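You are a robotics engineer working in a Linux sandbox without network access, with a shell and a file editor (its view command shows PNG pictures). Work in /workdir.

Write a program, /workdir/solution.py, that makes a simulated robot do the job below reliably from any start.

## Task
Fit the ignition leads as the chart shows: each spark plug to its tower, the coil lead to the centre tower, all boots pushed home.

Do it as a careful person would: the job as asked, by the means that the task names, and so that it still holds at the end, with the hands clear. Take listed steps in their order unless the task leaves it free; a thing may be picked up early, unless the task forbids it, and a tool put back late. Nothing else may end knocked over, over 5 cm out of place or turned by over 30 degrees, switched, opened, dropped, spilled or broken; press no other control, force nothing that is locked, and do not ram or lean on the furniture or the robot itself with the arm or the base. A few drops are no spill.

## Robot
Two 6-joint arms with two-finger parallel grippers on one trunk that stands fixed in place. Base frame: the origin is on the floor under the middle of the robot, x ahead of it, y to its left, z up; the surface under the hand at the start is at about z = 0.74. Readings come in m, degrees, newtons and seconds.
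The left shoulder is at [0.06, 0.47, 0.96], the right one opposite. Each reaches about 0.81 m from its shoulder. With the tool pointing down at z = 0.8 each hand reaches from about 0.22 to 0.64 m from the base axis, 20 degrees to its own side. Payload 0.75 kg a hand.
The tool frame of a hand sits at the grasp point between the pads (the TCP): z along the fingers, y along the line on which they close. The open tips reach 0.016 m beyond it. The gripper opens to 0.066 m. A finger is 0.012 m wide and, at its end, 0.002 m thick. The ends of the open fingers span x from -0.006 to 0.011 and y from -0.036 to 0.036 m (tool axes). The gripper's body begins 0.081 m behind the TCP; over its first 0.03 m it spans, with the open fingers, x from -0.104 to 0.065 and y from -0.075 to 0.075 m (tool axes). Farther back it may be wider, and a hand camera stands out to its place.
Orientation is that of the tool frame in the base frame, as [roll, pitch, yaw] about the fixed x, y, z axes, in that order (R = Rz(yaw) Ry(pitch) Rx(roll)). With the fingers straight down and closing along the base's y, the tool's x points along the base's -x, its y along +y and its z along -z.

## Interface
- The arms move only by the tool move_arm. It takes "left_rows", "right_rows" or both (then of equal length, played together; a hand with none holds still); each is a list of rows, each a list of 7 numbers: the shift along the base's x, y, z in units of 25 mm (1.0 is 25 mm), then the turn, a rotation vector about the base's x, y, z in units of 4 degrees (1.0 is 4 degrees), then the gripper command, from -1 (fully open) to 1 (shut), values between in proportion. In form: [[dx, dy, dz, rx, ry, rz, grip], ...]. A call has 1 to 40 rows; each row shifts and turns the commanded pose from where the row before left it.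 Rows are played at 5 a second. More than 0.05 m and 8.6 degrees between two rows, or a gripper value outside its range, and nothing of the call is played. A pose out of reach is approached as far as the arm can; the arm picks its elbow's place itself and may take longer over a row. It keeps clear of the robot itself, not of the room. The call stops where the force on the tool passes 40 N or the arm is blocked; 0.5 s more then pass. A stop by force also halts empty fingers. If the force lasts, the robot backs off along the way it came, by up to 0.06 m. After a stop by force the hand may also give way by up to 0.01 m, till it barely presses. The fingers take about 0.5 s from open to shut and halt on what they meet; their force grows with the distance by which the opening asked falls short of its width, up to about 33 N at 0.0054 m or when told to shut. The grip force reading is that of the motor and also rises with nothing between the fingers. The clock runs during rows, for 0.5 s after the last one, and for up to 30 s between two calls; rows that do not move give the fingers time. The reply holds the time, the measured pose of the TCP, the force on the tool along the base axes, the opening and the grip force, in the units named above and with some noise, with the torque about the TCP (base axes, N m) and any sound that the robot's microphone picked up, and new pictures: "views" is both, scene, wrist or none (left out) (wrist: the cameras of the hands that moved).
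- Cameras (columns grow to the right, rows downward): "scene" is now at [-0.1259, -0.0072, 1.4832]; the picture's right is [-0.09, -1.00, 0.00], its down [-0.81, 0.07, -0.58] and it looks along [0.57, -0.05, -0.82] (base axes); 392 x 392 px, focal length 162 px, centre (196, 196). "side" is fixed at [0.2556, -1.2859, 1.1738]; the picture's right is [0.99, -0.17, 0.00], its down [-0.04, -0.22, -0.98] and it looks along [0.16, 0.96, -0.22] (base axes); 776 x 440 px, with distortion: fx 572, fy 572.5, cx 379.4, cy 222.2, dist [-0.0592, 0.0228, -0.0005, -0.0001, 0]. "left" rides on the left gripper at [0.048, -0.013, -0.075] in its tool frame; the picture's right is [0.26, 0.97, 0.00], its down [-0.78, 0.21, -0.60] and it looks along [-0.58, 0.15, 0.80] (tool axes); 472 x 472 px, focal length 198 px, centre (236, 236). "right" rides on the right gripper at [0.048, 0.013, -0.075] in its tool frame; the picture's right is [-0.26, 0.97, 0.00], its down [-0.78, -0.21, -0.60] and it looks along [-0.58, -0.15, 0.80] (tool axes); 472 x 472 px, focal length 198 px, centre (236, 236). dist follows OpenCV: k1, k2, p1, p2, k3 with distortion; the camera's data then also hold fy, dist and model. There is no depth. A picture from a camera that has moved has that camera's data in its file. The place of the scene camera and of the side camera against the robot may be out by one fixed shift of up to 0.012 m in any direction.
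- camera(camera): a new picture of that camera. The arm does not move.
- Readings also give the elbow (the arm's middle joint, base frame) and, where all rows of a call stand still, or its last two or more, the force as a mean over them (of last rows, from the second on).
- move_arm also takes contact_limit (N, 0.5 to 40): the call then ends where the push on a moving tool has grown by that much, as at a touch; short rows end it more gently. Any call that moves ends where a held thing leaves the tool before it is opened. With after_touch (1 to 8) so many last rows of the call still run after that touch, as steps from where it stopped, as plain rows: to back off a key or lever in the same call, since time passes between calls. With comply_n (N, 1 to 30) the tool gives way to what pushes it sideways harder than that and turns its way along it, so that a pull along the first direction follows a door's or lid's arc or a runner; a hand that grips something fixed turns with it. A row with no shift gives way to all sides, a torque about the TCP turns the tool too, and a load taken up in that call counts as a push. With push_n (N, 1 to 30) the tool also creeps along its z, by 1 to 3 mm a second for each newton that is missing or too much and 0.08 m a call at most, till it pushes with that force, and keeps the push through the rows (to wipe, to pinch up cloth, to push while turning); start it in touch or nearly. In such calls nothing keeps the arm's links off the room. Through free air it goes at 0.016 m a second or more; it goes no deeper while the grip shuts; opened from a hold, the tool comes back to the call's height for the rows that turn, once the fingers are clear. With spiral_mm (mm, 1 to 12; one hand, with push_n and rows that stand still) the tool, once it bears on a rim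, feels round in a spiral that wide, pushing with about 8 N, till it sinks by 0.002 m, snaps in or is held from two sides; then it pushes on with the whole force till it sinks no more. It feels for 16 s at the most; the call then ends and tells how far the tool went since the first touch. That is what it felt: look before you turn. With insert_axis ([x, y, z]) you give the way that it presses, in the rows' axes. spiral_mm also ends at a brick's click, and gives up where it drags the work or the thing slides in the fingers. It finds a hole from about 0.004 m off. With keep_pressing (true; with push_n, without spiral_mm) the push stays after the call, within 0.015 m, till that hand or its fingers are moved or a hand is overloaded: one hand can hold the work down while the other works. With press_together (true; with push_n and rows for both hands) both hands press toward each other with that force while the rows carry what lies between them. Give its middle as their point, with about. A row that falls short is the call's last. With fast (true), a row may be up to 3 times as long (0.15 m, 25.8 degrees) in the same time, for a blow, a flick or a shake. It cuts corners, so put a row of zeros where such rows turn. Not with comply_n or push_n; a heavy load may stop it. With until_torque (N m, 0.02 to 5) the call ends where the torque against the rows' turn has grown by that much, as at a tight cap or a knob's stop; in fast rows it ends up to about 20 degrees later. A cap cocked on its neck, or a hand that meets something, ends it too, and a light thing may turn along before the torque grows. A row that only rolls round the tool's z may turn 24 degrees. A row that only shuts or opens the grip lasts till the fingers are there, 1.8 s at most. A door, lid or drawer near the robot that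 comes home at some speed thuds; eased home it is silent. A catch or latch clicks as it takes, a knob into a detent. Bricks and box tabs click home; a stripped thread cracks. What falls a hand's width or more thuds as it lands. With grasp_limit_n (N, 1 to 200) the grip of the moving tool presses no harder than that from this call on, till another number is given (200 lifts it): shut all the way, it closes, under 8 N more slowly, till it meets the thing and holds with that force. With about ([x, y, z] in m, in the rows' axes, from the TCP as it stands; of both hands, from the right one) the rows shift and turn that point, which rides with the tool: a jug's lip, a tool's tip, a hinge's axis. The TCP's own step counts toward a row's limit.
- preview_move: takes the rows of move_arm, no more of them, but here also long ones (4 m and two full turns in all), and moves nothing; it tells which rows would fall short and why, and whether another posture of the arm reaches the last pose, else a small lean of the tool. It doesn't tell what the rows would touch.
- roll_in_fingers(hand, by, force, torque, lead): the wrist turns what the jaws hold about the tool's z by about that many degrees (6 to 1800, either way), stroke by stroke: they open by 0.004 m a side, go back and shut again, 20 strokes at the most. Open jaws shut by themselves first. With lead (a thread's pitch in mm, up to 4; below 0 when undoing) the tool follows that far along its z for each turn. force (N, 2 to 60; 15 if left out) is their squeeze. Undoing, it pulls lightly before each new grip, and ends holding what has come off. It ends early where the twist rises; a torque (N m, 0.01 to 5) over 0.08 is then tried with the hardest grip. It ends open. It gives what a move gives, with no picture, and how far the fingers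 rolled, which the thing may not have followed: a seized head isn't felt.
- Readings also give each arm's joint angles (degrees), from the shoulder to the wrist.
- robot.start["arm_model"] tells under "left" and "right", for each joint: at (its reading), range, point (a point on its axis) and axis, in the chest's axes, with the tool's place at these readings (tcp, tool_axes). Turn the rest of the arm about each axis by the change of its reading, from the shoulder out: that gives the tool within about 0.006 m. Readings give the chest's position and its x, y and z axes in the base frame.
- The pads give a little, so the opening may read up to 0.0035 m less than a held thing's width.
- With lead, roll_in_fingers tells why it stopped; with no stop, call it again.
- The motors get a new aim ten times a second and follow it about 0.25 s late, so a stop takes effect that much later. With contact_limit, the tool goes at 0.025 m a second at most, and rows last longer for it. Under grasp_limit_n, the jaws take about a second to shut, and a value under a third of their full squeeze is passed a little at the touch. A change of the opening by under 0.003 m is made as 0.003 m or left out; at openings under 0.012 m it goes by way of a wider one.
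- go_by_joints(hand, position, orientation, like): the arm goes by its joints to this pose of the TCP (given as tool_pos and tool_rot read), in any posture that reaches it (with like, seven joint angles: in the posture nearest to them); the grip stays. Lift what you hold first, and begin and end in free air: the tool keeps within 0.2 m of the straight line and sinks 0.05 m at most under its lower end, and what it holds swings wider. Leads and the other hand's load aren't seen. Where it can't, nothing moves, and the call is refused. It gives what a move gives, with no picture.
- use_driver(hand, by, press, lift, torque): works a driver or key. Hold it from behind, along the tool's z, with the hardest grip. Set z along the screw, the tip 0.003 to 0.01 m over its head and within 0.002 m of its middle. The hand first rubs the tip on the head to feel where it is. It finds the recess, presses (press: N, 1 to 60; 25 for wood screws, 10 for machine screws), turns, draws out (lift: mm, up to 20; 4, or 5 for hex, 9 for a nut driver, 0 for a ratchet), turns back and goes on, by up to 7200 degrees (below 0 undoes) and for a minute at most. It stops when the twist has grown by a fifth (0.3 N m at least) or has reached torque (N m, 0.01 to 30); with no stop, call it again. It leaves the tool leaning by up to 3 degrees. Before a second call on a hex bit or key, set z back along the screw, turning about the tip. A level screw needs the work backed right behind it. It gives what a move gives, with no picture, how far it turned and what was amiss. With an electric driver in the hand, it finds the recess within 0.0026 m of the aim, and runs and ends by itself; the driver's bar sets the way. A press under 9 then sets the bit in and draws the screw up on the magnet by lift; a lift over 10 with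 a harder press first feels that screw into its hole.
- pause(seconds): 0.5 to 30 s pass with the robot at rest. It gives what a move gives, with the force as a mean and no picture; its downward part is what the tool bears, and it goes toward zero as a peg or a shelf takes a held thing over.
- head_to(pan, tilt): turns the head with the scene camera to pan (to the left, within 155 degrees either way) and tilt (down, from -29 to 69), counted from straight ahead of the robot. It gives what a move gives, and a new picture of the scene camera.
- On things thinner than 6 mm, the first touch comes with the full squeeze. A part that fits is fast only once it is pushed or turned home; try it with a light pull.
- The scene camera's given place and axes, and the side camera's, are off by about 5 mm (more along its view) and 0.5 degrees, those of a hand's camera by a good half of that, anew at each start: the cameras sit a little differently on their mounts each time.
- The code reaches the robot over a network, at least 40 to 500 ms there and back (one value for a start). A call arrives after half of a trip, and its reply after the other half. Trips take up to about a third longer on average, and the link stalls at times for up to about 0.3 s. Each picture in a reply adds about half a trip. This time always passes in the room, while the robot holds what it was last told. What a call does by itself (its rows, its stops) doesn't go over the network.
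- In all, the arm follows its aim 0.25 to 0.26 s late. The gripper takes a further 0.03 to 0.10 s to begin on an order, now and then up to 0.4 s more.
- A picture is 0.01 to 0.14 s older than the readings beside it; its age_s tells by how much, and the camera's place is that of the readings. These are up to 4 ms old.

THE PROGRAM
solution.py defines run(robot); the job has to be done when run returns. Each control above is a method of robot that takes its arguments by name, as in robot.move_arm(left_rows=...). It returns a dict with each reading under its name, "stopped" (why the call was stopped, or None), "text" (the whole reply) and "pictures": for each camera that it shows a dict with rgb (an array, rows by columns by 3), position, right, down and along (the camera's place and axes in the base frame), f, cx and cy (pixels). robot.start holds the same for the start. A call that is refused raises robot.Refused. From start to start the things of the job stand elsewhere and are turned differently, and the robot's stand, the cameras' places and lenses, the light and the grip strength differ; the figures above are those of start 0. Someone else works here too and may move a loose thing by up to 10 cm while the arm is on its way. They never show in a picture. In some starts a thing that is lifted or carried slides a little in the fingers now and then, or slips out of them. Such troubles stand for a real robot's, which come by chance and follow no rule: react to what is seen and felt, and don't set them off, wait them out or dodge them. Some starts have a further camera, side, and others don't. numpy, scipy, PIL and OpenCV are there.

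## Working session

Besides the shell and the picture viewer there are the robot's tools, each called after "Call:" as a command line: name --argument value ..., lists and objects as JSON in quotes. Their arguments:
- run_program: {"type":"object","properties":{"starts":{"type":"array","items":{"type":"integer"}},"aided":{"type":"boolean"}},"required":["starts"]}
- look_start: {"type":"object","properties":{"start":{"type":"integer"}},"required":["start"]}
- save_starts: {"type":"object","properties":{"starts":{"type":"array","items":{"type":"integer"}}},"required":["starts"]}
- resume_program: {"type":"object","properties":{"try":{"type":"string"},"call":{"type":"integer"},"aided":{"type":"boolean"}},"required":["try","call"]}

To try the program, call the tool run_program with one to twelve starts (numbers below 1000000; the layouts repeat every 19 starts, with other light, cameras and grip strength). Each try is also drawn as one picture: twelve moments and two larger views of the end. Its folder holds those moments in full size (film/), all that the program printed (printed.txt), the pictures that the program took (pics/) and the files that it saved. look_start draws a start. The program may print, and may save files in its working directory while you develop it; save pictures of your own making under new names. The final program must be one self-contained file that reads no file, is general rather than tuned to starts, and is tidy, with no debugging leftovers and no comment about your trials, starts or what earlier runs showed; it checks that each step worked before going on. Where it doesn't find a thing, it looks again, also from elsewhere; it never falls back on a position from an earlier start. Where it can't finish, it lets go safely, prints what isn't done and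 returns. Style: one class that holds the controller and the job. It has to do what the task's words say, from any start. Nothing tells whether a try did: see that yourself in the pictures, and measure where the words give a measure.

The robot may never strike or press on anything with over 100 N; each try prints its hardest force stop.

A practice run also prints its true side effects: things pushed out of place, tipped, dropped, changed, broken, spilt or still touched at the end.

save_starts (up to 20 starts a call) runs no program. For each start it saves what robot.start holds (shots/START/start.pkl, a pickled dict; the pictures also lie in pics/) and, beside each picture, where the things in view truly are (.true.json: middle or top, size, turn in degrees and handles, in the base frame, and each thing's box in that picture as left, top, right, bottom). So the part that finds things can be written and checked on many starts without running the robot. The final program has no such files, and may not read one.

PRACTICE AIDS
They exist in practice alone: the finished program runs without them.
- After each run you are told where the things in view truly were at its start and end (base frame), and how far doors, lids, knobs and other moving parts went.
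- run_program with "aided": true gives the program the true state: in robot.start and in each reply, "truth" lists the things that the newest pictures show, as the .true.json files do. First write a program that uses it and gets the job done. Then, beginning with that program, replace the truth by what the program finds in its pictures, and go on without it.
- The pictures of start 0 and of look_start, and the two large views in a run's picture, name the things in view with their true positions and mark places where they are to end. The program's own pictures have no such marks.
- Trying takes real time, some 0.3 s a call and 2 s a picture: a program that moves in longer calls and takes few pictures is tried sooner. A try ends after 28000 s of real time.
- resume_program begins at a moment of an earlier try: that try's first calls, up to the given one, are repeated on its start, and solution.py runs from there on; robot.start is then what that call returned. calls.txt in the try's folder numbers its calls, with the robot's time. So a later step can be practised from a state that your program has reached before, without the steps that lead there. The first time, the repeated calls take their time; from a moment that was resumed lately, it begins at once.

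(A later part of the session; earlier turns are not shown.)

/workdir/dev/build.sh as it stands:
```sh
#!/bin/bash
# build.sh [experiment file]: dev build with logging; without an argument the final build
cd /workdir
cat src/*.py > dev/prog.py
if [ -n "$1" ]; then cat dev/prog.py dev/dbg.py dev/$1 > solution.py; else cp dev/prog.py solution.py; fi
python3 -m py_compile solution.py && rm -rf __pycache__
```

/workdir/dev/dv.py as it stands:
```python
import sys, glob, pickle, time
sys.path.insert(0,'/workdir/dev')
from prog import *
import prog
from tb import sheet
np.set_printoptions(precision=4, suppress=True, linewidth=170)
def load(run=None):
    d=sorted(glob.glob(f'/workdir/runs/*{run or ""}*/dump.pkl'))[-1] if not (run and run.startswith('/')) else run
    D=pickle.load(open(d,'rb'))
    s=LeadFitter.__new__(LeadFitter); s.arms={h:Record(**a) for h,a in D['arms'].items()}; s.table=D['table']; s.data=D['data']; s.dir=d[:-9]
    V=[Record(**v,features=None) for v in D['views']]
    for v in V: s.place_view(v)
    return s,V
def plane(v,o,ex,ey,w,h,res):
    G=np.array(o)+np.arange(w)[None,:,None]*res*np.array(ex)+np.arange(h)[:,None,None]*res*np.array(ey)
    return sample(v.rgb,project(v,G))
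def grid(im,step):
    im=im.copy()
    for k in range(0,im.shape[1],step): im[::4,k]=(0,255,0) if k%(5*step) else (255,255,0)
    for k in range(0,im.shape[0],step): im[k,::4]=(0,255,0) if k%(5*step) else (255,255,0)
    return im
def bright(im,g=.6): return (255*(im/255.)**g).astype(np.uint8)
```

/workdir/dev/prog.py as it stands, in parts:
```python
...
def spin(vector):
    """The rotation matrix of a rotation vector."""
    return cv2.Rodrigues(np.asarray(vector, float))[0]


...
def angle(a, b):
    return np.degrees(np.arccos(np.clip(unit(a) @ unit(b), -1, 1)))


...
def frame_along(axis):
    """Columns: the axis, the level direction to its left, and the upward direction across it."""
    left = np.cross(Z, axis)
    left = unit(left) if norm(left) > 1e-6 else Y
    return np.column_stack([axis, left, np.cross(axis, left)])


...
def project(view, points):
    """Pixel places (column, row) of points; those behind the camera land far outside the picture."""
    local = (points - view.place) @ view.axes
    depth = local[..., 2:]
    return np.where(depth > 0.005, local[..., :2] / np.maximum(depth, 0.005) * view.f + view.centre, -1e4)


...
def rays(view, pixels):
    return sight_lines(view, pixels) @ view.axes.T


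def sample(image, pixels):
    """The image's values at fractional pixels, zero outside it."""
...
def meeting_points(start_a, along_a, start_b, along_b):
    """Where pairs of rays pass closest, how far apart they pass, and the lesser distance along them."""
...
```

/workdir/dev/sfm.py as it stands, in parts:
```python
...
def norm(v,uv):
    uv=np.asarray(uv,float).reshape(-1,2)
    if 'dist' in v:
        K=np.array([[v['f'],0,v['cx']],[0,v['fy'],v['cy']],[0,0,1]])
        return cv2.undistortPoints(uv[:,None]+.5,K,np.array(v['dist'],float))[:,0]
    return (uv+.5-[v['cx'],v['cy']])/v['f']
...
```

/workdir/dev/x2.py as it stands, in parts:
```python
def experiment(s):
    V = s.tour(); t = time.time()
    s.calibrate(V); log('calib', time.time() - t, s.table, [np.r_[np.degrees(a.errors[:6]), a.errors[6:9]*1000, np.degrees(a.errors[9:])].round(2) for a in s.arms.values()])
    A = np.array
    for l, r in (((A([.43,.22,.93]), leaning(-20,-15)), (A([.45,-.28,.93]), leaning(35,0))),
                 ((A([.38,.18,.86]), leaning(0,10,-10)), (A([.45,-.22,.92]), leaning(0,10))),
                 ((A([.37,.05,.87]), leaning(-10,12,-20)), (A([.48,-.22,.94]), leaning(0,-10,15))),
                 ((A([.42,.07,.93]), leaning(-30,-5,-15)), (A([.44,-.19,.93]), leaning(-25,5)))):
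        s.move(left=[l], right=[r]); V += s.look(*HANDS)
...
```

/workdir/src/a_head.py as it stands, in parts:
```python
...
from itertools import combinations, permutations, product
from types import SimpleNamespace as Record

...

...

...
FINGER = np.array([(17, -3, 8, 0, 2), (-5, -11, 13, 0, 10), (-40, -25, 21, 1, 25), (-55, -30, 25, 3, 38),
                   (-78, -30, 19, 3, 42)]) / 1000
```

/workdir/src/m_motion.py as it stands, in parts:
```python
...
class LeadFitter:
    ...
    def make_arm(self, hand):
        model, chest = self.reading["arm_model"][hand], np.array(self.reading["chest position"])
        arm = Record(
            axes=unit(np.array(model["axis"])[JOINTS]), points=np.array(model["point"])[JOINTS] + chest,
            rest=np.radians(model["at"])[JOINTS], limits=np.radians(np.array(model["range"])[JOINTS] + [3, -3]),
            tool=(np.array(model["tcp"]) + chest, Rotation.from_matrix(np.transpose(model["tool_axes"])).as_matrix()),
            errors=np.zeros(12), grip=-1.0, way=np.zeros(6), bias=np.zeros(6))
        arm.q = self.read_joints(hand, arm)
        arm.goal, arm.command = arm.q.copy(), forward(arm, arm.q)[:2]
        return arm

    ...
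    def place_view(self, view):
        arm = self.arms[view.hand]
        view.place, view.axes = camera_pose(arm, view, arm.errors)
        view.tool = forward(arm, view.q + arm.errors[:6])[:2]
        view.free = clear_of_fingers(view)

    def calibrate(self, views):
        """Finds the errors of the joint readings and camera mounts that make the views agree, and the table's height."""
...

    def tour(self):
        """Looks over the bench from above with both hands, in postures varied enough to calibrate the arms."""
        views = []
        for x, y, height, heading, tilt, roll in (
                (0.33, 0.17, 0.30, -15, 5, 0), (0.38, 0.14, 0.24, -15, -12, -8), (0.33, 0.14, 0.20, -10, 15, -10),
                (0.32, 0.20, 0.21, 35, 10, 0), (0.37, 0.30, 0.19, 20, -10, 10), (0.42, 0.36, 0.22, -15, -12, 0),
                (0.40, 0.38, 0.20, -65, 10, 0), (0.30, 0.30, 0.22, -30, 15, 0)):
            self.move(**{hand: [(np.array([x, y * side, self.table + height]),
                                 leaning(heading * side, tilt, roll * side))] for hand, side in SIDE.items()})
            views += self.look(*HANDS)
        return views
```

View /workdir/v/a.png

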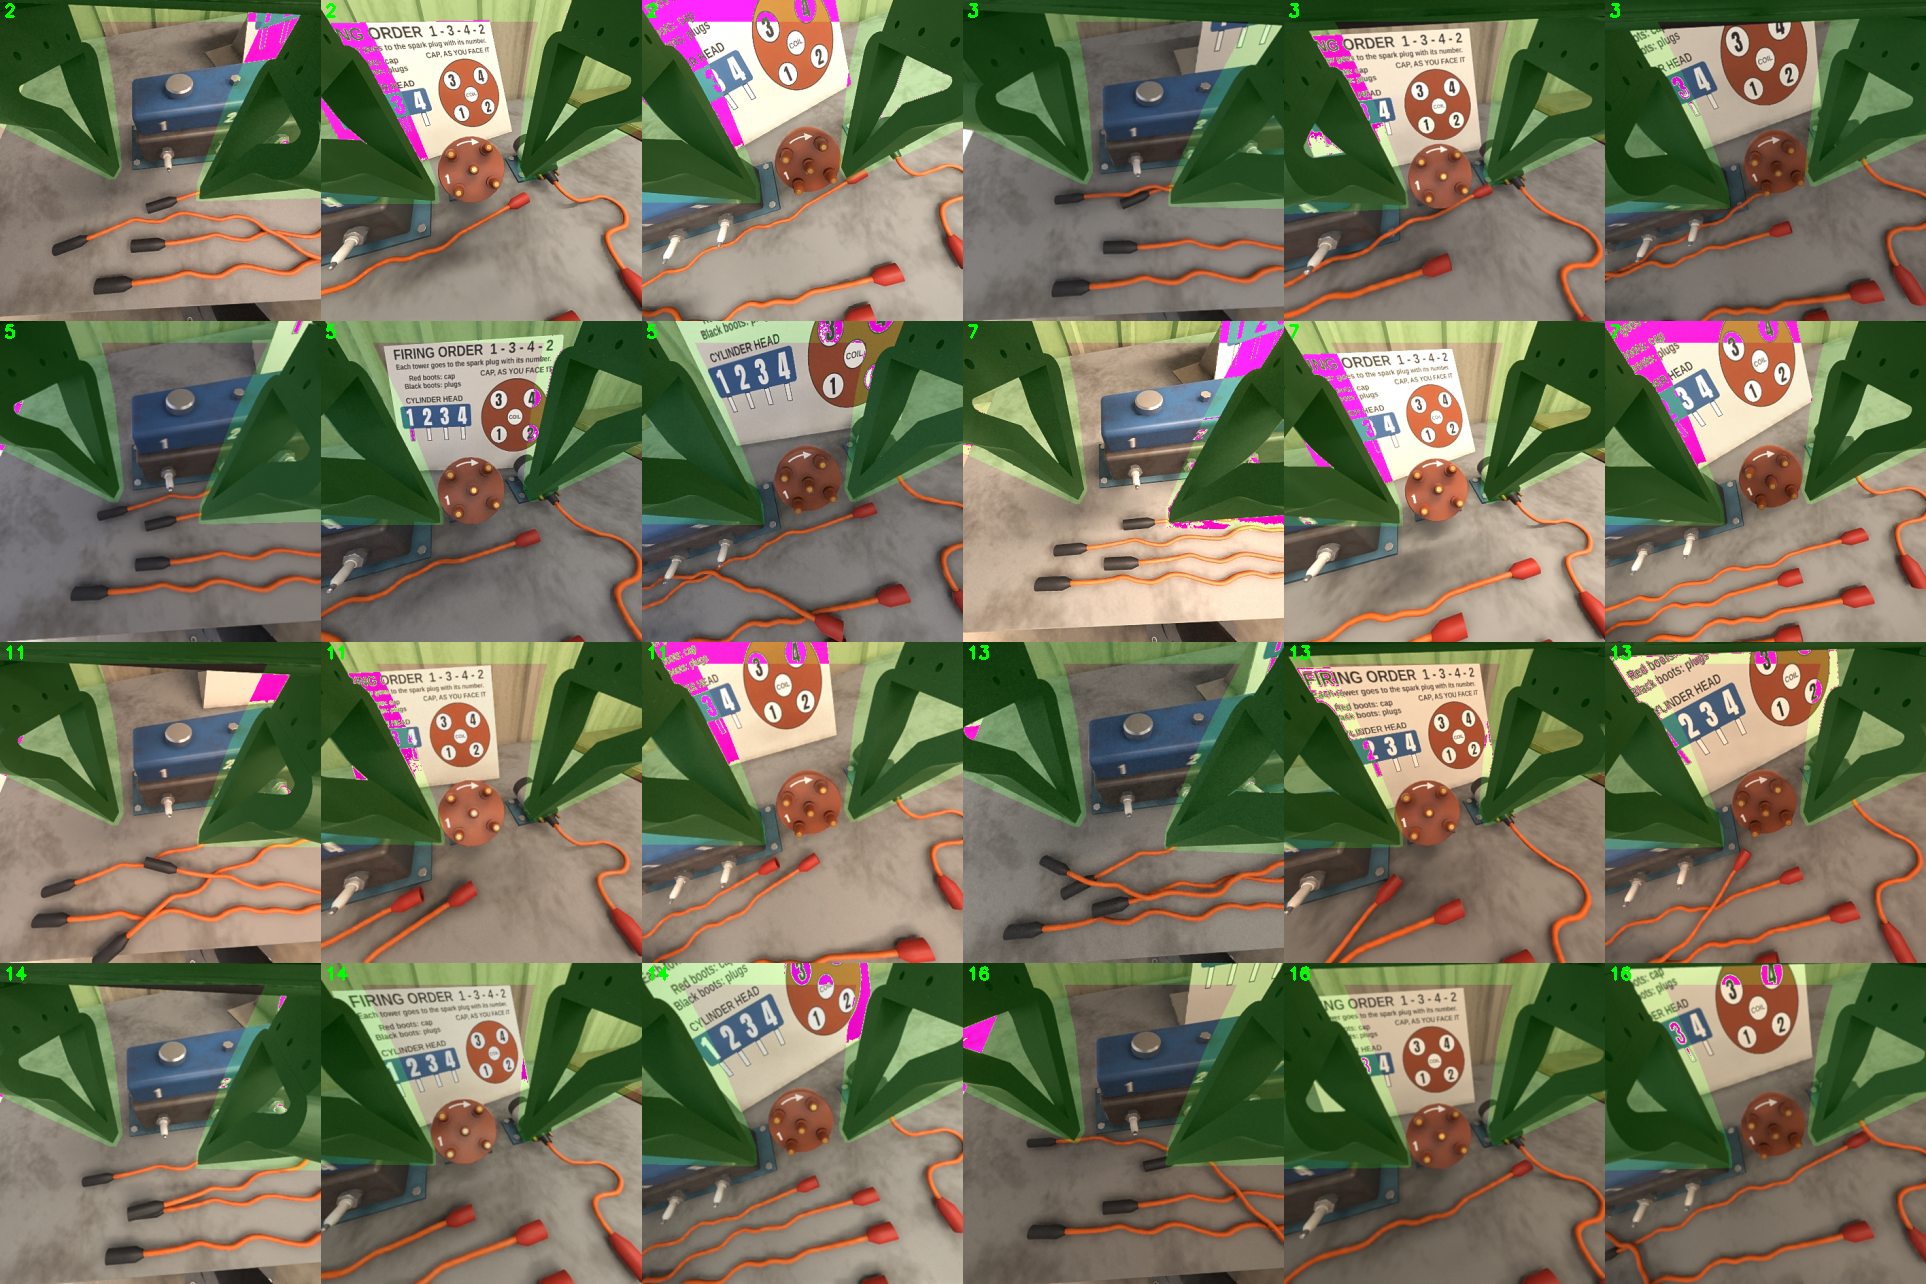

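```bash
cd /workdir && cat > src/c_pictures.py <<'E'


def clear_of_fingers(view):
    """One where the picture shows the room, zero where it shows the gripper."""
    free = np.ones(view.rgb.shape[:2], np.float32)
    corners = np.array([(x, y + view.opening / 2, z) for z, *sides in FINGER for x, y in product(sides[:2], sides[2:])])
    for side in (1, -1):
        local = (view.tool[0] + corners * [1, side, 1] @ view.tool[1].T - view.place) @ view.axes
        pixels = np.int32(local[:, :2] / np.maximum(local[:, 2:], 0.002) * view.f + view.centre)
        for first in range(0, len(corners) - 4, 4):
            cv2.fillConvexPoly(free, cv2.convexHull(pixels[first:first + 8]), 0)
    free[int(0.94 * len(free)):] = 0
    return cv2.erode(free, np.ones((7, 7)))


def disc(size):
    return cv2.getStructuringElement(cv2.MORPH_ELLIPSE, (size, size))


def ramp(values, low, high):
    return np.clip((values - low) / (high - low), 0, 1)


def redness(colour):
    return (colour[..., 0] - colour[..., 1]) / (colour[..., 0] + colour[..., 1] + 0.05)


def box_points(low, high, step):
    return np.stack(np.meshgrid(*(np.arange(a, b, step, dtype=np.float32) for a, b in zip(low, high)), indexing="ij"), -1)


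def agreement(views, images, points, doubt=1.0):
    """The mean of the images at points, over the views that show them; doubt counts as so many blank views."""
    total, count = 0.0, doubt
    for view, image in zip(views, images):
        values = sample(np.dstack([image * view.free, view.free]).astype(np.float32), project(view, points))
        total, count = total + values[..., 0], count + values[..., 1]
    return total / count


def brass_spots(view):
    """The middles of small bright spots on a red-brown ground."""
    lift = cv2.morphologyEx(cv2.GaussianBlur(view.colour[..., 1], (0, 0), 0.7), cv2.MORPH_TOPHAT, disc(17))
    ground = cv2.morphologyEx(redness(view.colour), cv2.MORPH_CLOSE, disc(17))
    core = (lift > 0.45 * cv2.dilate(lift, disc(9))) & (lift > 0.15) & (ground > 0.2) & (view.free > 0)
    _, _, stats, middles = cv2.connectedComponentsWithStats(core.astype(np.uint8))
    sizes = stats[:, 2:4]
    return middles[(stats[:, 4] >= 4) & (sizes.max(1) < 18) & (stats[:, 4] > 0.45 * sizes.max(1) ** 2)]


def nearest_spots(views, spots, points):
    """For each view and point, the way in pixels from the point's picture to the nearest spot."""
    pixels = [project(view, points) for view in views]
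    return np.array([own[cKDTree(own).query(at)[1]] - at for own, at in zip(spots, pixels)])


def find_cap(views):
    """The distributor cap: its axis, its centre tower's tip and those of the ring; None if it isn't seen."""
    seen = [(view, spots) for view in views for spots in [brass_spots(view)] if len(spots)]
    points = [np.zeros((0, 3))]
    for (a, spots_a), (b, spots_b) in combinations(seen, 2):
        along_a, along_b = rays(a, spots_a)[:, None], rays(b, spots_b)[None]
        meeting, apart, reach = meeting_points(a.place, along_a, b.place, along_b)
        points.append(meeting[(apart < 0.002) & (reach > 0.05) & (reach < 0.5) & ((along_a * along_b).sum(-1) < 0.98)])
    points = np.concatenate(points)
    if len(points) < 5:
        return None
    views, spots = zip(*seen)
    support = ramp(norm(nearest_spots(views, spots, points), axis=-1), 2.5, 0.5).sum(0)
    tips = []
    for k in np.argsort(-support):
        if len(tips) < 25 and support[k] > 2 and all(norm(points[k] - points[tip]) > 0.012 for tip in tips):
            tips.append(k)
    best, best_support = None, 0
    for centre in tips:
        near = [tip for tip in tips if abs(norm(points[tip] - points[centre]) - TOWER_RING) < 0.005]
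        for a, b in combinations(near, 2):
            first, second = points[a] - points[centre], points[b] - points[centre]
            if abs(angle(first, second) - 90) < 10:
                R = Rotation.align_vectors([first, second], [Y, Z])[0].as_matrix()
                pattern = points[centre] + TOWER_RING * np.array([0 * X, Y, Z, -Y, -Z]) @ R.T
                votes = ramp(norm(nearest_spots(views, spots, pattern), axis=-1), 4, 1).sum(0)
                if votes.min() > 1.5 and votes.sum() > best_support:
                    best, best_support = (points[centre], R), votes.sum()
    if best is None:
        return None

    def pattern(trial):
        return best[0] + trial[:3] + trial[6] * np.array([0 * X, Y, Z, -Y, -Z]) @ (spin(trial[3:6]) @ best[1]).T

    def misses(trial):
        return nearest_spots(views, spots, pattern(trial)).ravel()

    fit = least_squares(misses, np.r_[np.zeros(6), TOWER_RING], loss="arctan", x_scale=[1] * 3 + [30] * 3 + [1]).x
    tips, axis = pattern(fit), (spin(fit[3:6]) @ best[1])[:, 0]
    return Record(centre=tips[0], ring=tips[1:], axis=axis * np.sign(axis[2]))
E
cat >> src/a_head.py <<'E'

# The parts.
TOWER_RING = 0.033
E
python3 - <<'E'
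import re
p='/workdir/src/m_motion.py'; t=open(p).read()
t=t.replace("""        view.free = clear_of_fingers(view)
""","""        view.free = clear_of_fingers(view)
        view.colour = view.rgb.astype(np.float32) / arm.white
""").replace("way=np.zeros(6), bias=np.zeros(6))","way=np.zeros(6), bias=np.zeros(6), white=np.float32(128))")
t=t.replace('''    def tour(self):''','''    def balance_colours(self, views):
        """Takes the bench top as each camera's neutral grey."""
        bench = box_points((0.29, -0.45, self.table), (0.46, 0.45, self.table + 0.005), 0.01)
        for hand, arm in self.arms.items():
            shades = [sample(view.rgb, pixels)[sample(view.free, pixels) > 0.99]
                      for view in views if view.hand == hand for pixels in [project(view, bench)]]
            arm.white = np.median(np.concatenate(shades), 0).astype(np.float32)
        for view in views:
            self.place_view(view)

    def tour(self):''')
open(p,'w').write(t)
p='/workdir/dev/dv.py'; t=open(p).read()
t=t.replace("    for v in V: s.place_view(v)\n","    for a in s.arms.values(): a.white=getattr(a,'white',np.float32(128))\n    for v in V: s.place_view(v)\n    if np.ndim(a.white)==0: s.balance_colours(V[:16])\n")
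open(p,'w').write(t)
E
dev/build.sh x2.py && cat > dev/t.py <<'E'
from dv import *
for st in (2,3,5,7,11,13,14,16):
    s,V=load(f'007_start{st}')
    for W in (V[:16],V):
        t=time.time(); c=find_cap(W)
        if c is None: print(st,None); continue
        F=frame_along(c.axis); l=(c.ring-c.centre)@F
        print(st,round(time.time()-t,1),c.centre,round(s.table,4),'el',np.degrees(np.arcsin(c.axis[2])).round(1),'az',np.degrees(np.arctan2(-c.axis[1],-c.axis[0])).round(1),'r',(norm(l[0])*1000).round(2),'clock',(np.degrees(np.arctan2(l[0,2],l[0,1]))%90).round(1))
    # plugs
    G=box_points((.38,-.15,.785),(.56,.32,.87),.003)
    t=time.time()
    M=[ramp(cv2.morphologyEx(v.colour.min(2),cv2.MORPH_TOPHAT,disc(21)),.1,.5) for v in V[:16]]
    A=agreement(V[:16],M,G)
    L,n=ndimage.label(A>.6*A.max())
    print('   ',round(time.time()-t,1),A.max(),[(int((L==k).sum()),G[L==k].mean(0).round(4).tolist()) for k in range(1,n+1)])
E
cd dev && python3 t.py
```

```text
2 0.2 [ 0.5031 -0.2212  0.8612] 0.7394 el 47.4 az -2.6 r 32.96 clock 46.6
2 0.3 [ 0.5026 -0.2212  0.862 ] 0.7394 el 45.3 az -1.8 r 33.05 clock 46.2
    0.4 0.875 [(3, [0.4059999883174896, -0.08799999952316284, 0.8690000176429749]), (1, [0.40700000524520874, -0.08399999886751175, 0.8659999966621399]), (1091, [0.46480000019073486, -0.06669999659061432, 0.8190000057220459]), (1, [0.4129999876022339, -0.09600000083446503, 0.8659999966621399]), (1, [0.4189999997615814, -0.13500000536441803, 0.8479999899864197]), (2, [0.4189999997615814, -0.04349999874830246, 0.8299999833106995]), (1, [0.4189999997615814, -0.039000000804662704, 0.8270000219345093]), (1, [0.4189999997615814, 0.05999999865889549, 0.8569999933242798]), (5, [0.4196000099182129, 0.06719999760389328, 0.8659999966621399]), (1, [0.421999990940094, -0.13500000536441803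, 0.8450000286102295]), (1, [0.421999990940094, -0.13199999928474426, 0.8420000076293945]), (8, [0.42239999771118164, -0.04610000178217888, 0.8255000114440918]), (184, [0.4392000138759613, -0.04439999908208847, 0.7926999926567078]), (11, [0.427700012922287, 0.06300000101327896, 0.8578000068664551]), (804, [0.4713999927043915, 0.1200999990105629, 0.8158000111579895]), (2, [0.42500001192092896, -0.13500000536441803, 0.840499997138977]), (1, [0.42500001192092896, -0.04500000178813934, 0.8180000185966492]), (1, [0.42500001192092896, -0.035999998450279236, 0.8180000185966492]), (1, [0.42500001192092896, 0.05700000002980232, 0.8510000109672546]), (28, [0.4345000088214874, -0.13169999420642853, 0.8240000009536743]), (2, [0.42800000309944153, -0.04050000011920929, 0.8149999976158142]), (1, [0.42800000309944153, -0.020999999716877937, 0.8090000152587891]), (1, [0.42800000309944153, -0.003000000026077032, 0.796999990940094]), (5, [0.42800000309944153, 0.010200000368058681, 0.7856000065803528]), (2, [0.4309999942779541, -0.04349999874830246, 0.8119999766349792]), (5, [0.4309999942779541, -0.026399999856948853, 0.8047999739646912]), (2, [0.4309999942779541, -0.006000000052154064, 0.7925000190734863]), (3, [0.4309999942779541, 0.003000000026077032, 0.7879999876022339]), (87, [0.43639999628067017, 0.038600001484155655, 0.7929999828338623]), (1, [0.4309999942779541, 0.05400000140070915, 0.8450000286102295]), (2, [0.4339999854564667, -0.12449999898672104, 0.8149999976158142]), (1, [0.4339999854564667, -0.11999999731779099, 0.8240000009536743]), (7, [0.436599999666214, -0.11909999698400497, 0.8162999749183655]), (8, [0.4359000027179718, -0.050599999725818634, 0.8141999840736389]), (8, [0.43470001220703125, -0.008999999612569809, 0.7879999876022339]), (2, [0.4339999854564667, 0.001500000013038516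, 0.7850000262260437]), (1, [0.4339999854564667, 0.035999998450279236, 0.8149999976158142]), (1, [0.43700000643730164, -0.1289999932050705, 0.8149999976158142]), (2, [0.43700000643730164, 0.03449999913573265, 0.8119999766349792]), (1, [0.43700000643730164, 0.05400000140070915, 0.8119999766349792]), (2550, [0.4584999978542328, 0.007799999788403511, 0.8173999786376953]), (19, [0.44510000944137573, -0.13009999692440033, 0.8104000091552734]), (7, [0.4417000114917755, -0.11699999868869781, 0.8094000220298767]), (1, [0.4399999976158142, -0.11699999868869781, 0.8180000185966492]), (2, [0.4399999976158142, -0.08100000023841858, 0.8585000038146973]), (1, [0.4399999976158142, -0.07800000160932541, 0.7940000295639038]), (1, [0.4399999976158142, -0.05400000140070915, 0.7940000295639038]), (1, [0.4399999976158142, 0.032999999821186066, 0.8090000152587891]), (170, [0.45249998569488525, 0.0421999990940094, 0.8626999855041504]), (3, [0.4399999976158142, 0.050999999046325684, 0.8090000152587891]), (1, [0.4399999976158142, 0.050999999046325684, 0.8029999732971191]), (1, [0.4399999976158142, 0.12300000339746475, 0.8299999833106995]), (12, [0.44519999623298645, 0.1965000033378601, 0.8604999780654907]), (1, [0.4429999887943268, -0.11999999731779099, 0.8029999732971191]), (232, [0.45329999923706055, -0.09790000319480896, 0.7928000092506409]), (3, [0.4429999887943268, -0.1080000028014183, 0.796999990940094]), (1, [0.4429999887943268, -0.0989999994635582, 0.7910000085830688]), (1, [0.4429999887943268, -0.07800000160932541, 0.8479999899864197]), (3, [0.4429999887943268, -0.057999998331069946, 0.7900000214576721]), (32, [0.44589999318122864, 0.011800000444054604, 0.7882999777793884]), (1, [0.4429999887943268, 0.024000000208616257, 0.796999990940094]), (1, [0.4429999887943268, 0.05999999865889549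, 0.8600000143051147]), (3, [0.4449999928474426, 0.19599999487400055, 0.8690000176429749]), (1, [0.4429999887943268, 0.2070000022649765, 0.8690000176429749]), (1, [0.44600000977516174, -0.1289999932050705, 0.8180000185966492]), (4, [0.44600000977516174, -0.10949999839067459, 0.7879999876022339]), (1, [0.44600000977516174, -0.10199999809265137, 0.7910000085830688]), (1, [0.44600000977516174, -0.09600000083446503, 0.7879999876022339]), (1, [0.44600000977516174, -0.08100000023841858, 0.8299999833106995]), (1, [0.44600000977516174, -0.07800000160932541, 0.8539999723434448]), (3, [0.44600000977516174, 0.008999999612569809, 0.8690000176429749]), (8, [0.44670000672340393, 0.04650000110268593, 0.7857000231742859]), (14, [0.4519999921321869, 0.2029000073671341, 0.8633999824523926]), (1, [0.4490000009536743, -0.12600000202655792, 0.8029999732971191]), (1, [0.4490000009536743, -0.11999999731779099, 0.7850000262260437]), (1, [0.4490000009536743, -0.07800000160932541, 0.8450000286102295]), (13, [0.4519999921321869, 0.0017999999690800905, 0.8676000237464905]), (1, [0.4490000009536743, 0.035999998450279236, 0.7850000262260437]), (1, [0.4490000009536743, 0.1979999989271164, 0.8659999966621399]), (1, [0.4519999921321869, -0.13199999928474426, 0.796999990940094]), (1, [0.4519999921321869, -0.13199999928474426, 0.8029999732971191]), (5, [0.45320001244544983, 0.13079999387264252, 0.8641999959945679]), (3, [0.45500001311302185, -0.1289999932050705, 0.7940000295639038]), (1, [0.45500001311302185, -0.1289999932050705, 0.8029999732971191]), (1, [0.45500001311302185, -0.07199999690055847, 0.8539999723434448]), (1, [0.45500001311302185, 0.032999999821186066, 0.8209999799728394]), (410, [0.47999998927116394, 0.20960000157356262, 0.8069000244140625]), (1, [0.4580000042915344, -0.13199999928474426,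 0.796999990940094]), (1, [0.4580000042915344, -0.1289999932050705, 0.800000011920929]), (1, [0.4580000042915344, -0.07800000160932541, 0.8389999866485596]), (1, [0.4580000042915344, -0.07500000298023224, 0.8569999933242798]), (3, [0.4580000042915344, 0.12600000202655792, 0.8600000143051147]), (3, [0.460999995470047, -0.1289999932050705, 0.7940000295639038]), (1, [0.460999995470047, -0.07199999690055847, 0.8479999899864197]), (1, [0.460999995470047, -0.06599999964237213, 0.8450000286102295]), (1, [0.460999995470047, 0.029999999329447746, 0.8299999833106995]), (1, [0.460999995470047, 0.050999999046325684, 0.8240000009536743]), (1, [0.460999995470047, 0.20399999618530273, 0.8209999799728394]), (5, [0.46399998664855957, -0.12839999794960022, 0.7892000079154968]), (1, [0.46399998664855957, 0.04800000041723251, 0.8539999723434448]), (1, [0.46399998664855957, 0.13199999928474426, 0.8240000009536743]), (2, [0.46700000762939453, -0.1274999976158142, 0.7850000262260437]), (37, [0.4765999913215637, -0.011900000274181366, 0.789900004863739]), (1, [0.4699999988079071, 0.22499999403953552, 0.8690000176429749]), (1, [0.4729999899864197, 0.04800000041723251, 0.8690000176429749]), (12, [0.47519999742507935, 0.12330000102519989, 0.8672000169754028]), (2, [0.4729999899864197, 0.22349999845027924, 0.8659999966621399]), (1, [0.4729999899864197, 0.22499999403953552, 0.8119999766349792]), (7, [0.47769999504089355, 0.04500000178813934, 0.8647000193595886]), (6, [0.4779999852180481, 0.14149999618530273, 0.8629999756813049]), (1, [0.47600001096725464, 0.22200000286102295, 0.8090000152587891]), (4, [0.4790000021457672, 0.21529999375343323, 0.7857999801635742]), (2, [0.4819999933242798, 0.04349999874830246, 0.8600000143051147]), (1, [0.4880000054836273, -0.07500000298023224, 0.8690000176429749]),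 (1, [0.4880000054836273, -0.06300000101327896, 0.7879999876022339]), (1, [0.4880000054836273, 0.20100000500679016, 0.8479999899864197]), (3, [0.4880000054836273, 0.20999999344348907, 0.8479999899864197]), (847, [0.5048999786376953, 0.12080000340938568, 0.8271999955177307]), (1, [0.4909999966621399, 0.035999998450279236, 0.8450000286102295]), (2, [0.4909999966621399, 0.12600000202655792, 0.8675000071525574]), (1, [0.4909999966621399, 0.21299999952316284, 0.7850000262260437]), (1, [0.4909999966621399, 0.24300000071525574, 0.8389999866485596]), (133, [0.508400022983551, -0.060600001364946365, 0.8515999913215637]), (8, [0.49399998784065247, -0.012000000104308128, 0.8651999831199646]), (1, [0.49399998784065247, 0.032999999821186066, 0.8420000076293945]), (1, [0.49399998784065247, 0.12600000202655792, 0.8629999756813049]), (77, [0.5055999755859375, -0.0828000009059906, 0.8264999985694885]), (3, [0.4970000088214874, 0.032999999821186066, 0.8360000252723694]), (1, [0.4970000088214874, 0.041999999433755875, 0.8360000252723694]), (1, [0.4970000088214874, 0.12300000339746475, 0.8629999756813049]), (3, [0.4970000088214874, 0.2160000056028366, 0.8360000252723694]), (100, [0.508400022983551, 0.11949999630451202, 0.8521000146865845]), (1, [0.5, 0.12300000339746475, 0.8539999723434448]), (1, [0.5, 0.20399999618530273, 0.8330000042915344]), (1, [0.5, 0.21299999952316284, 0.7940000295639038]), (3, [0.503000020980835, -0.05400000140070915, 0.8299999833106995]), (56, [0.5073000192642212, 0.029600000008940697, 0.8525999784469604]), (3, [0.503000020980835, 0.1979999989271164, 0.8299999833106995]), (44, [0.5077000260353088, 0.20960000157356262, 0.8529000282287598]), (2, [0.5120000243186951, -0.06449999660253525, 0.8209999799728394]), (2, [0.5120000243186951, 0.013500000350177288, 0.8209999799728394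]), (1, [0.5180000066757202, -0.09300000220537186, 0.8690000176429749]), (1, [0.5180000066757202, 0.04800000041723251, 0.8690000176429749]), (6, [0.5180000066757202, 0.08250000327825546, 0.8690000176429749]), (11, [0.5180000066757202, 0.12600000202655792, 0.8690000176429749]), (1, [0.5180000066757202, 0.11699999868869781, 0.8479999899864197]), (7, [0.5210000276565552, 0.11999999731779099, 0.8659999966621399]), (2, [0.5210000276565552, 0.11550000309944153, 0.8360000252723694]), (1, [0.5210000276565552, 0.12600000202655792, 0.8149999976158142]), (3, [0.5249999761581421, -0.11800000071525574, 0.8389999866485596]), (3, [0.5239999890327454, 0.07500000298023224, 0.8119999766349792]), (8, [0.5239999890327454, 0.10350000113248825, 0.8119999766349792]), (1, [0.5239999890327454, 0.11400000005960464, 0.8330000042915344]), (1, [0.5239999890327454, 0.11699999868869781, 0.8629999756813049]), (1, [0.5299999713897705, 0.11100000143051147, 0.8299999833106995]), (1, [0.5329999923706055, -0.04800000041723251, 0.8299999833106995]), (1, [0.5329999923706055, 0.012000000104308128, 0.8299999833106995]), (1, [0.5329999923706055, 0.11100000143051147, 0.8270000219345093]), (1, [0.5329999923706055, 0.11999999731779099, 0.8299999833106995]), (1, [0.5360000133514404, 0.012000000104308128, 0.8270000219345093]), (2, [0.5360000133514404, 0.11249999701976776, 0.8240000009536743]), (2, [0.5360000133514404, 0.1185000017285347, 0.8270000219345093]), (1, [0.5389999747276306, -0.15000000596046448, 0.7850000262260437]), (1, [0.5450000166893005, -0.13199999928474426, 0.800000011920929]), (1, [0.5479999780654907, -0.1289999932050705, 0.796999990940094]), (1, [0.5509999990463257, 0.28200000524520874, 0.8029999732971191]), (1, [0.5540000200271606, -0.039000000804662704, 0.7940000295639038]), (7, [0.5587000250816345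, 0.10970000177621841, 0.7879999876022339]), (3, [0.5600000023841858, -0.12600000202655792, 0.7850000262260437]), (1, [0.5600000023841858, -0.11400000005960464, 0.7940000295639038]), (2, [0.5600000023841858, 0.17249999940395355, 0.8690000176429749])]
3 0.2 [ 0.501  -0.2249  0.8621] 0.7386 el 46.1 az -2.4 r 32.85 clock 46.6
3 0.3 [ 0.5009 -0.225   0.8621] 0.7386 el 44.9 az -2.1 r 32.82 clock 46.2
    0.4 0.875 [(23, [0.4104999899864197, 0.17910000681877136, 0.8666999936103821]), (58, [0.41909998655319214, 0.05950000137090683, 0.8598999977111816]), (1, [0.40700000524520874, 0.12600000202655792, 0.8690000176429749]), (2, [0.40700000524520874, 0.17100000381469727, 0.8644999861717224]), (796, [0.4625000059604645, -0.06989999860525131, 0.8202000260353088]), (871, [0.4675999879837036, 0.11819999665021896, 0.8180000185966492]), (1, [0.4189999997615814, -0.09600000083446503, 0.8629999756813049]), (1, [0.4189999997615814, 0.06300000101327896, 0.8180000185966492]), (7, [0.4207000136375427, 0.07240000367164612, 0.796999990940094]), (2, [0.4189999997615814, 0.1574999988079071, 0.8569999933242798]), (1, [0.4189999997615814, 0.22499999403953552, 0.8510000109672546]), (1, [0.421999990940094, -0.09600000083446503, 0.8600000143051147]), (4, [0.421999990940094, 0.012000000104308128, 0.7894999980926514]), (2, [0.421999990940094, 0.03150000050663948, 0.7850000262260437]), (2, [0.421999990940094, 0.05849999934434891, 0.8149999976158142]), (3, [0.421999990940094, 0.12600000202655792, 0.8149999976158142]), (5, [0.421999990940094, 0.14399999380111694, 0.8119999766349792]), (8, [0.4239000082015991, 0.16089999675750732, 0.8490999937057495]), (1, [0.421999990940094, 0.16500000655651093, 0.8539999723434448]), (6, [0.42500001192092896, 0.004999999888241291, 0.7854999899864197]), (13, [0.4284999966621399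, 0.0568000003695488, 0.8073999881744385]), (4, [0.42500001192092896, 0.07129999995231628, 0.7901999950408936]), (247, [0.43799999356269836, 0.1265999972820282, 0.7932000160217285]), (2, [0.42500001192092896, 0.226500004529953, 0.8450000286102295]), (1, [0.42500001192092896, 0.23100000619888306, 0.8420000076293945]), (2, [0.42500001192092896, 0.2370000034570694, 0.8044999837875366]), (1, [0.42800000309944153, -0.09300000220537186, 0.8539999723434448]), (3, [0.4300000071525574, 0.04800000041723251, 0.8410000205039978]), (1, [0.42800000309944153, 0.05700000002980232, 0.7850000262260437]), (1, [0.42800000309944153, 0.05999999865889549, 0.7879999876022339]), (14, [0.43059998750686646, 0.07109999656677246, 0.7853999733924866]), (1, [0.42800000309944153, 0.08399999886751175, 0.7879999876022339]), (1, [0.42800000309944153, 0.08699999749660492, 0.7850000262260437]), (1, [0.42800000309944153, 0.15299999713897705, 0.8420000076293945]), (2, [0.42800000309944153, 0.1574999988079071, 0.8450000286102295]), (29, [0.4332999885082245, 0.23260000348091125, 0.8307999968528748]), (1, [0.4309999942779541, -0.020999999716877937, 0.7850000262260437]), (1, [0.4309999942779541, 0.05400000140070915, 0.7850000262260437]), (1, [0.4309999942779541, 0.08399999886751175, 0.7850000262260437]), (1, [0.4309999942779541, 0.1289999932050705, 0.8659999966621399]), (1, [0.4309999942779541, 0.22499999403953552, 0.8389999866485596]), (35, [0.4339999854564667, 0.24140000343322754, 0.7929999828338623]), (2, [0.4309999942779541, 0.23549999296665192, 0.8600000143051147]), (2, [0.4339999854564667, -0.025499999523162842, 0.7850000262260437]), (59, [0.4417000114917755, 0.04500000178813934, 0.7910000085830688]), (1, [0.4339999854564667, 0.23100000619888306, 0.7879999876022339]), (3, [0.4339999854564667, 0.23600000143051147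, 0.8560000061988831]), (3, [0.43700000643730164, 0.17100000381469727, 0.7940000295639038]), (1, [0.43700000643730164, 0.2370000034570694, 0.8510000109672546]), (1, [0.4399999976158142, 0.04500000178813934, 0.8479999899864197]), (2, [0.4415000081062317, 0.04800000041723251, 0.8510000109672546]), (1, [0.4399999976158142, 0.05400000140070915, 0.7940000295639038]), (95, [0.44510000944137573, 0.18979999423027039, 0.7868000268936157]), (1, [0.4399999976158142, 0.1979999989271164, 0.7910000085830688]), (2, [0.4399999976158142, 0.20550000667572021, 0.7940000295639038]), (3, [0.4399999976158142, 0.23800000548362732, 0.7929999828338623]), (1, [0.4429999887943268, -0.08100000023841858, 0.8510000109672546]), (47, [0.4478999972343445, 0.020500000566244125, 0.8474000096321106]), (2, [0.44449999928474426, 0.035999998450279236, 0.8330000042915344]), (503, [0.4724999964237213, 0.02889999933540821, 0.8119999766349792]), (1, [0.4429999887943268, 0.04500000178813934, 0.796999990940094]), (6, [0.445499986410141, 0.05299999937415123, 0.8600000143051147]), (1, [0.4429999887943268, 0.20399999618530273, 0.8360000252723694]), (1, [0.4429999887943268, 0.20399999618530273, 0.8690000176429749]), (8, [0.4429999887943268, 0.2313999980688095, 0.7883999943733215]), (2, [0.4429999887943268, 0.23849999904632568, 0.8180000185966492]), (1, [0.44600000977516174, -0.08100000023841858, 0.8479999899864197]), (1, [0.44600000977516174, 0.029999999329447746, 0.8270000219345093]), (1, [0.44600000977516174, 0.04800000041723251, 0.8479999899864197]), (1, [0.44600000977516174, 0.1289999932050705, 0.8690000176429749]), (17, [0.4530999958515167, 0.20059999823570251, 0.8629999756813049]), (1, [0.44600000977516174, 0.2070000022649765, 0.7940000295639038]), (1, [0.44600000977516174, 0.23999999463558197, 0.8119999766349792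]), (1, [0.4490000009536743, -0.08399999886751175, 0.8299999833106995]), (128, [0.462799996137619, -0.017500000074505806, 0.8294000029563904]), (1, [0.4490000009536743, 0.032999999821186066, 0.8270000219345093]), (13, [0.45500001311302185, 0.052400000393390656, 0.8582000136375427]), (1, [0.4490000009536743, 0.12600000202655792, 0.8690000176429749]), (403, [0.4796000123023987, 0.20640000700950623, 0.8062000274658203]), (2, [0.4519999921321869, 0.1274999976158142, 0.8659999966621399]), (1, [0.45500001311302185, -0.08100000023841858, 0.8240000009536743]), (1, [0.45500001311302185, 0.1289999932050705, 0.8629999756813049]), (1, [0.4580000042915344, -0.07800000160932541, 0.8569999933242798]), (2, [0.4580000042915344, 0.007499999832361937, 0.8389999866485596]), (6, [0.460999995470047, 0.01600000075995922, 0.8414999842643738]), (1, [0.4580000042915344, 0.12600000202655792, 0.8600000143051147]), (2, [0.4580000042915344, 0.19499999284744263, 0.7894999980926514]), (3, [0.46000000834465027, 0.19699999690055847, 0.7850000262260437]), (1, [0.460999995470047, -0.08100000023841858, 0.8209999799728394]), (155, [0.47859999537467957, -0.017000000923871994, 0.7888000011444092]), (1, [0.46399998664855957, 0.017999999225139618, 0.8450000286102295]), (1, [0.4699999988079071, 0.006000000052154064, 0.8149999976158142]), (1, [0.4790000021457672, -0.029999999329447746, 0.8240000009536743]), (1, [0.4880000054836273, -0.07500000298023224, 0.8690000176429749]), (3, [0.48899999260902405, 0.03999999910593033, 0.8690000176429749]), (1, [0.4909999966621399, 0.12300000339746475, 0.8690000176429749]), (15, [0.49399998784065247, -0.01860000006854534, 0.8650000095367432]), (141, [0.508899986743927, 0.11649999767541885, 0.8514999747276306]), (1, [0.4970000088214874, -0.08399999886751175, 0.8330000042915344]),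 (1, [0.4970000088214874, -0.06599999964237213, 0.7910000085830688]), (1, [0.4970000088214874, -0.06599999964237213, 0.800000011920929]), (2, [0.4970000088214874, 0.027000000700354576, 0.7985000014305115]), (2, [0.4970000088214874, 0.03150000050663948, 0.8360000252723694]), (3, [0.4970000088214874, 0.04500000178813934, 0.8360000252723694]), (1, [0.5, -0.10499999672174454, 0.8299999833106995]), (3, [0.5, -0.08100000023841858, 0.8299999833106995]), (91, [0.5072000026702881, -0.06499999761581421, 0.8521000146865845]), (1, [0.5, -0.06599999964237213, 0.8659999966621399]), (1, [0.5, -0.06300000101327896, 0.7850000262260437]), (204, [0.5042999982833862, 0.07159999758005142, 0.8277000188827515]), (90, [0.5072000026702881, 0.027400000020861626, 0.8521999716758728]), (4, [0.5, 0.12449999898672104, 0.8330000042915344]), (1, [0.5, 0.13500000536441803, 0.8330000042915344]), (1, [0.5, 0.2070000022649765, 0.8629999756813049]), (3, [0.503000020980835, -0.10199999809265137, 0.8270000219345093]), (2, [0.503000020980835, -0.0794999971985817, 0.8270000219345093]), (1, [0.503000020980835, 0.008999999612569809, 0.8270000219345093]), (5, [0.503000020980835, 0.15299999713897705, 0.8299999833106995]), (1, [0.503000020980835, 0.1770000010728836, 0.8299999833106995]), (48, [0.5087000131607056, 0.20730000734329224, 0.8536999821662903]), (2, [0.503000020980835, 0.21449999511241913, 0.8299999833106995]), (3, [0.5059999823570251, -0.0989999994635582, 0.8240000009536743]), (7, [0.5059999823570251, 0.15600000321865082, 0.8270000219345093]), (2, [0.5059999823570251, 0.17550000548362732, 0.8270000219345093]), (2, [0.5059999823570251, 0.21150000393390656, 0.8270000219345093]), (1, [0.5120000243186951, 0.020999999716877937, 0.8180000185966492]), (1, [0.5120000243186951, 0.027000000700354576, 0.8180000185966492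]), (1, [0.5120000243186951, 0.035999998450279236, 0.8180000185966492]), (1, [0.5210000276565552, 0.11100000143051147, 0.8450000286102295]), (1, [0.5270000100135803, 0.1080000028014183, 0.8330000042915344]), (1, [0.5299999713897705, -0.050999999046325684, 0.8330000042915344]), (1, [0.5299999713897705, 0.1080000028014183, 0.8299999833106995]), (1, [0.5329999923706055, -0.050999999046325684, 0.8299999833106995]), (1, [0.5329999923706055, 0.008999999612569809, 0.8299999833106995]), (5, [0.5353999733924866, 0.01080000028014183, 0.8258000016212463]), (1, [0.5329999923706055, 0.11100000143051147, 0.8299999833106995]), (4, [0.5360000133514404, 0.11100000143051147, 0.826200008392334]), (4, [0.546500027179718, -0.13500000536441803, 0.800000011920929]), (1, [0.5509999990463257, -0.13199999928474426, 0.7940000295639038]), (1, [0.5569999814033508, -0.035999998450279236, 0.7879999876022339]), (2, [0.5600000023841858, -0.13050000369548798, 0.7850000262260437]), (2, [0.5600000023841858, 0.1665000021457672, 0.8690000176429749])]
< truncated lines 7-21 >
...7, 0.24089999496936798, 0.833899974822998]), (190, [0.5153999924659729, -0.04960000142455101, 0.8479999899864197]), (334, [0.5074999928474426, 0.0868000015616417, 0.8263999819755554]), (14, [0.4970000088214874, 0.09149999916553497, 0.8360000252723694]), (1, [0.5, 0.041999999433755875, 0.8330000042915344]), (2, [0.5, 0.148499995470047, 0.8330000042915344]), (1, [0.5, 0.16200000047683716, 0.8330000042915344]), (1, [0.5, 0.22499999403953552, 0.8299999833106995]), (1, [0.5, 0.23399999737739563, 0.8330000042915344]), (1, [0.5, 0.2370000034570694, 0.8299999833106995]), (1, [0.5, 0.24899999797344208, 0.8299999833106995]), (1, [0.5, 0.2549999952316284, 0.8299999833106995]), (2, [0.503000020980835, 0.02250000089406967, 0.8299999833106995]), (78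, [0.5092999935150146, 0.03819999843835831, 0.8522999882698059]), (5, [0.503000020980835, 0.16500000655651093, 0.8299999833106995]), (51, [0.5074999928474426, 0.21719999611377716, 0.8529999852180481]), (9, [0.503000020980835, 0.23100000619888306, 0.8270000219345093]), (11, [0.5115000009536743, -0.08860000222921371, 0.8245000243186951]), (1, [0.5059999823570251, 0.020999999716877937, 0.8270000219345093]), (6, [0.5059999823570251, 0.16349999606609344, 0.8270000219345093]), (3, [0.5059999823570251, 0.22499999403953552, 0.8240000009536743]), (3, [0.5059999823570251, 0.2370000034570694, 0.8240000009536743]), (1, [0.5090000033378601, 0.2370000034570694, 0.8209999799728394]), (2, [0.5120000243186951, 0.14550000429153442, 0.8209999799728394]), (1, [0.5120000243186951, 0.16200000047683716, 0.8209999799728394]), (1, [0.5210000276565552, 0.06300000101327896, 0.8149999976158142]), (1, [0.5210000276565552, 0.07199999690055847, 0.8149999976158142]), (3, [0.5210000276565552, 0.08100000023841858, 0.8149999976158142]), (1, [0.5210000276565552, 0.0989999994635582, 0.8149999976158142]), (1, [0.5329999923706055, 0.11699999868869781, 0.8270000219345093]), (1, [0.5360000133514404, 0.12300000339746475, 0.8270000219345093]), (1, [0.5479999780654907, 0.11699999868869781, 0.796999990940094]), (1, [0.5509999990463257, 0.11699999868869781, 0.7940000295639038]), (3, [0.5590000152587891, 0.12099999934434891, 0.7879999876022339]), (2, [0.5600000023841858, 0.1784999966621399, 0.8690000176429749])]
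16 None
16 0.3 [ 0.5013 -0.2196  0.8607] 0.7387 el 44.4 az -0.7 r 32.86 clock 45.5
    0.4 0.875 [(4, [0.39800000190734863, -0.003000000026077032, 0.8202000260353088]), (26, [0.40369999408721924, 0.001500000013038516, 0.810699999332428]), (1, [0.40700000524520874, -0.003000000026077032, 0.8029999732971191]), (6, [0.4090000092983246, 0.18449999392032623, 0.8679999709129333]), (96, [0.4221000075340271, -0.08100000023841858, 0.8568000197410583]), (3, [0.4099999964237213, 0.003000000026077032, 0.800000011920929]), (1, [0.4129999876022339, 0.2280000001192093, 0.8510000109672546]), (752, [0.46939998865127563, 0.12049999833106995, 0.8126000165939331]), (1, [0.4339999854564667, -0.08100000023841858, 0.8569999933242798]), (1, [0.4339999854564667, -0.07500000298023224, 0.8389999866485596]), (1, [0.43700000643730164, -0.08100000023841858, 0.8539999723434448]), (1, [0.43700000643730164, -0.07500000298023224, 0.8539999723434448]), (3, [0.4390000104904175, 0.04800000041723251, 0.8550000190734863]), (3, [0.4390000104904175, 0.20900000631809235, 0.8690000176429749]), (2, [0.4399999976158142, -0.07649999856948853, 0.8510000109672546]), (567, [0.46970000863075256, 0.03400000184774399, 0.8134999871253967]), (50, [0.44830000400543213, 0.05810000002384186, 0.8615999817848206]), (1, [0.4429999887943268, -0.07800000160932541, 0.8479999899864197]), (779, [0.47369998693466187, -0.060600001364946365, 0.8083000183105469]), (1, [0.4429999887943268, 0.0, 0.796999990940094]), (1, [0.4429999887943268, 0.039000000804662704, 0.8389999866485596]), (1, [0.4429999887943268, 0.041999999433755875, 0.8420000076293945]), (3, [0.4429999887943268, 0.1289999932050705, 0.8690000176429749]), (6, [0.44449999928474426, 0.2070000022649765, 0.8659999966621399]), (1, [0.44600000977516174, -0.07199999690055847, 0.8479999899864197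]), (434, [0.459199994802475, -0.010300000198185444, 0.8270999789237976]), (156, [0.4526999890804291, 0.01489999983459711, 0.84579998254776]), (2, [0.44600000977516174, 0.007499999832361937, 0.7940000295639038]), (1, [0.44600000977516174, 0.012000000104308128, 0.7910000085830688]), (3, [0.44699999690055847, 0.041999999433755875, 0.8460000157356262]), (2, [0.44600000977516174, 0.13050000369548798, 0.8659999966621399]), (1, [0.44600000977516174, 0.27900001406669617, 0.800000011920929]), (1, [0.4490000009536743, -0.012000000104308128, 0.8600000143051147]), (1, [0.4490000009536743, 0.017999999225139618, 0.8119999766349792]), (10, [0.4523000121116638, 0.13050000369548798, 0.8615000247955322]), (13, [0.4514999985694885, 0.20010000467300415, 0.8611999750137329]), (522, [0.475600004196167, 0.20960000157356262, 0.8062000274658203]), (1, [0.4519999921321869, -0.07800000160932541, 0.8450000286102295]), (15, [0.4528000056743622, -0.01759999990463257, 0.859000027179718]), (1, [0.4519999921321869, 0.014999999664723873, 0.8510000109672546]), (1, [0.45500001311302185, 0.11999999731779099, 0.8389999866485596]), (1, [0.45500001311302185, 0.2070000022649765, 0.7910000085830688]), (1, [0.4580000042915344, 0.11999999731779099, 0.8360000252723694]), (2, [0.4580000042915344, 0.1274999976158142, 0.8569999933242798]), (128, [0.4749999940395355, -0.012000000104308128, 0.7901999950408936]), (2, [0.46700000762939453, 0.22349999845027924, 0.8690000176429749]), (1, [0.4699999988079071, 0.0, 0.8119999766349792]), (2, [0.4699999988079071, 0.22349999845027924, 0.8659999966621399]), (2, [0.4729999899864197, 0.22349999845027924, 0.8629999756813049]), (1, [0.48500001430511475, -0.07199999690055847, 0.8690000176429749]), (1, [0.48500001430511475, 0.04500000178813934, 0.8690000176429749]), (134, [0.5044000148773193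, 0.11980000138282776, 0.8518000245094299]), (16, [0.4909999966621399, -0.015699999406933784, 0.8647000193595886]), (1, [0.49399998784065247, 0.027000000700354576, 0.796999990940094]), (2, [0.49399998784065247, 0.03449999913573265, 0.8360000252723694]), (1, [0.49399998784065247, 0.04500000178813934, 0.8360000252723694]), (9, [0.49399998784065247, 0.09600000083446503, 0.8330000042915344]), (66, [0.5019000172615051, 0.20900000631809235, 0.8543000221252441]), (105, [0.5052000284194946, -0.060100000351667404, 0.8518999814987183]), (225, [0.5013999938964844, 0.07569999992847443, 0.8267999887466431]), (91, [0.5045999884605408, 0.030300000682473183, 0.8519999980926514]), (1, [0.4970000088214874, 0.039000000804662704, 0.8539999723434448]), (1, [0.4970000088214874, 0.15600000321865082, 0.8299999833106995]), (4, [0.5015000104904175, -0.0982000008225441, 0.8277000188827515]), (4, [0.5, 0.1574999988079071, 0.8270000219345093]), (1, [0.5, 0.20100000500679016, 0.8270000219345093]), (1, [0.5, 0.20999999344348907, 0.7850000262260437]), (1, [0.5, 0.21299999952316284, 0.8270000219345093]), (1, [0.503000020980835, 0.15000000596046448, 0.8240000009536743]), (1, [0.503000020980835, 0.21299999952316284, 0.8240000009536743]), (8, [0.5059999823570251, 0.1185000017285347, 0.8209999799728394]), (8, [0.5090000033378601, 0.03449999913573265, 0.8180000185966492]), (1, [0.5149999856948853, 0.11400000005960464, 0.8450000286102295]), (5, [0.5234000086784363, 0.11159999668598175, 0.8317999839782715]), (10, [0.529699981212616, -0.04769999906420708, 0.8294000029563904]), (1, [0.5299999713897705, 0.012000000104308128, 0.8299999833106995]), (1, [0.5299999713897705, 0.014999999664723873, 0.8270000219345093]), (1, [0.5329999923706055, -0.050999999046325684, 0.8240000009536743]), (4, [0.5329999923706055, 0.012000000104308128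, 0.8255000114440918]), (3, [0.5329999923706055, 0.11400000005960464, 0.8240000009536743]), (1, [0.5360000133514404, 0.012000000104308128, 0.8209999799728394]), (1, [0.5360000133514404, 0.11400000005960464, 0.8209999799728394]), (1, [0.5450000166893005, 0.1080000028014183, 0.796999990940094]), (2, [0.5479999780654907, 0.10649999976158142, 0.7940000295639038]), (2, [0.5509999990463257, 0.10649999976158142, 0.7910000085830688]), (3, [0.5569999814033508, 0.17100000381469727, 0.8690000176429749]), (3, [0.5600000023841858, 0.11100000143051147, 0.7850000262260437]), (2, [0.5600000023841858, 0.1784999966621399, 0.8690000176429749])]
```

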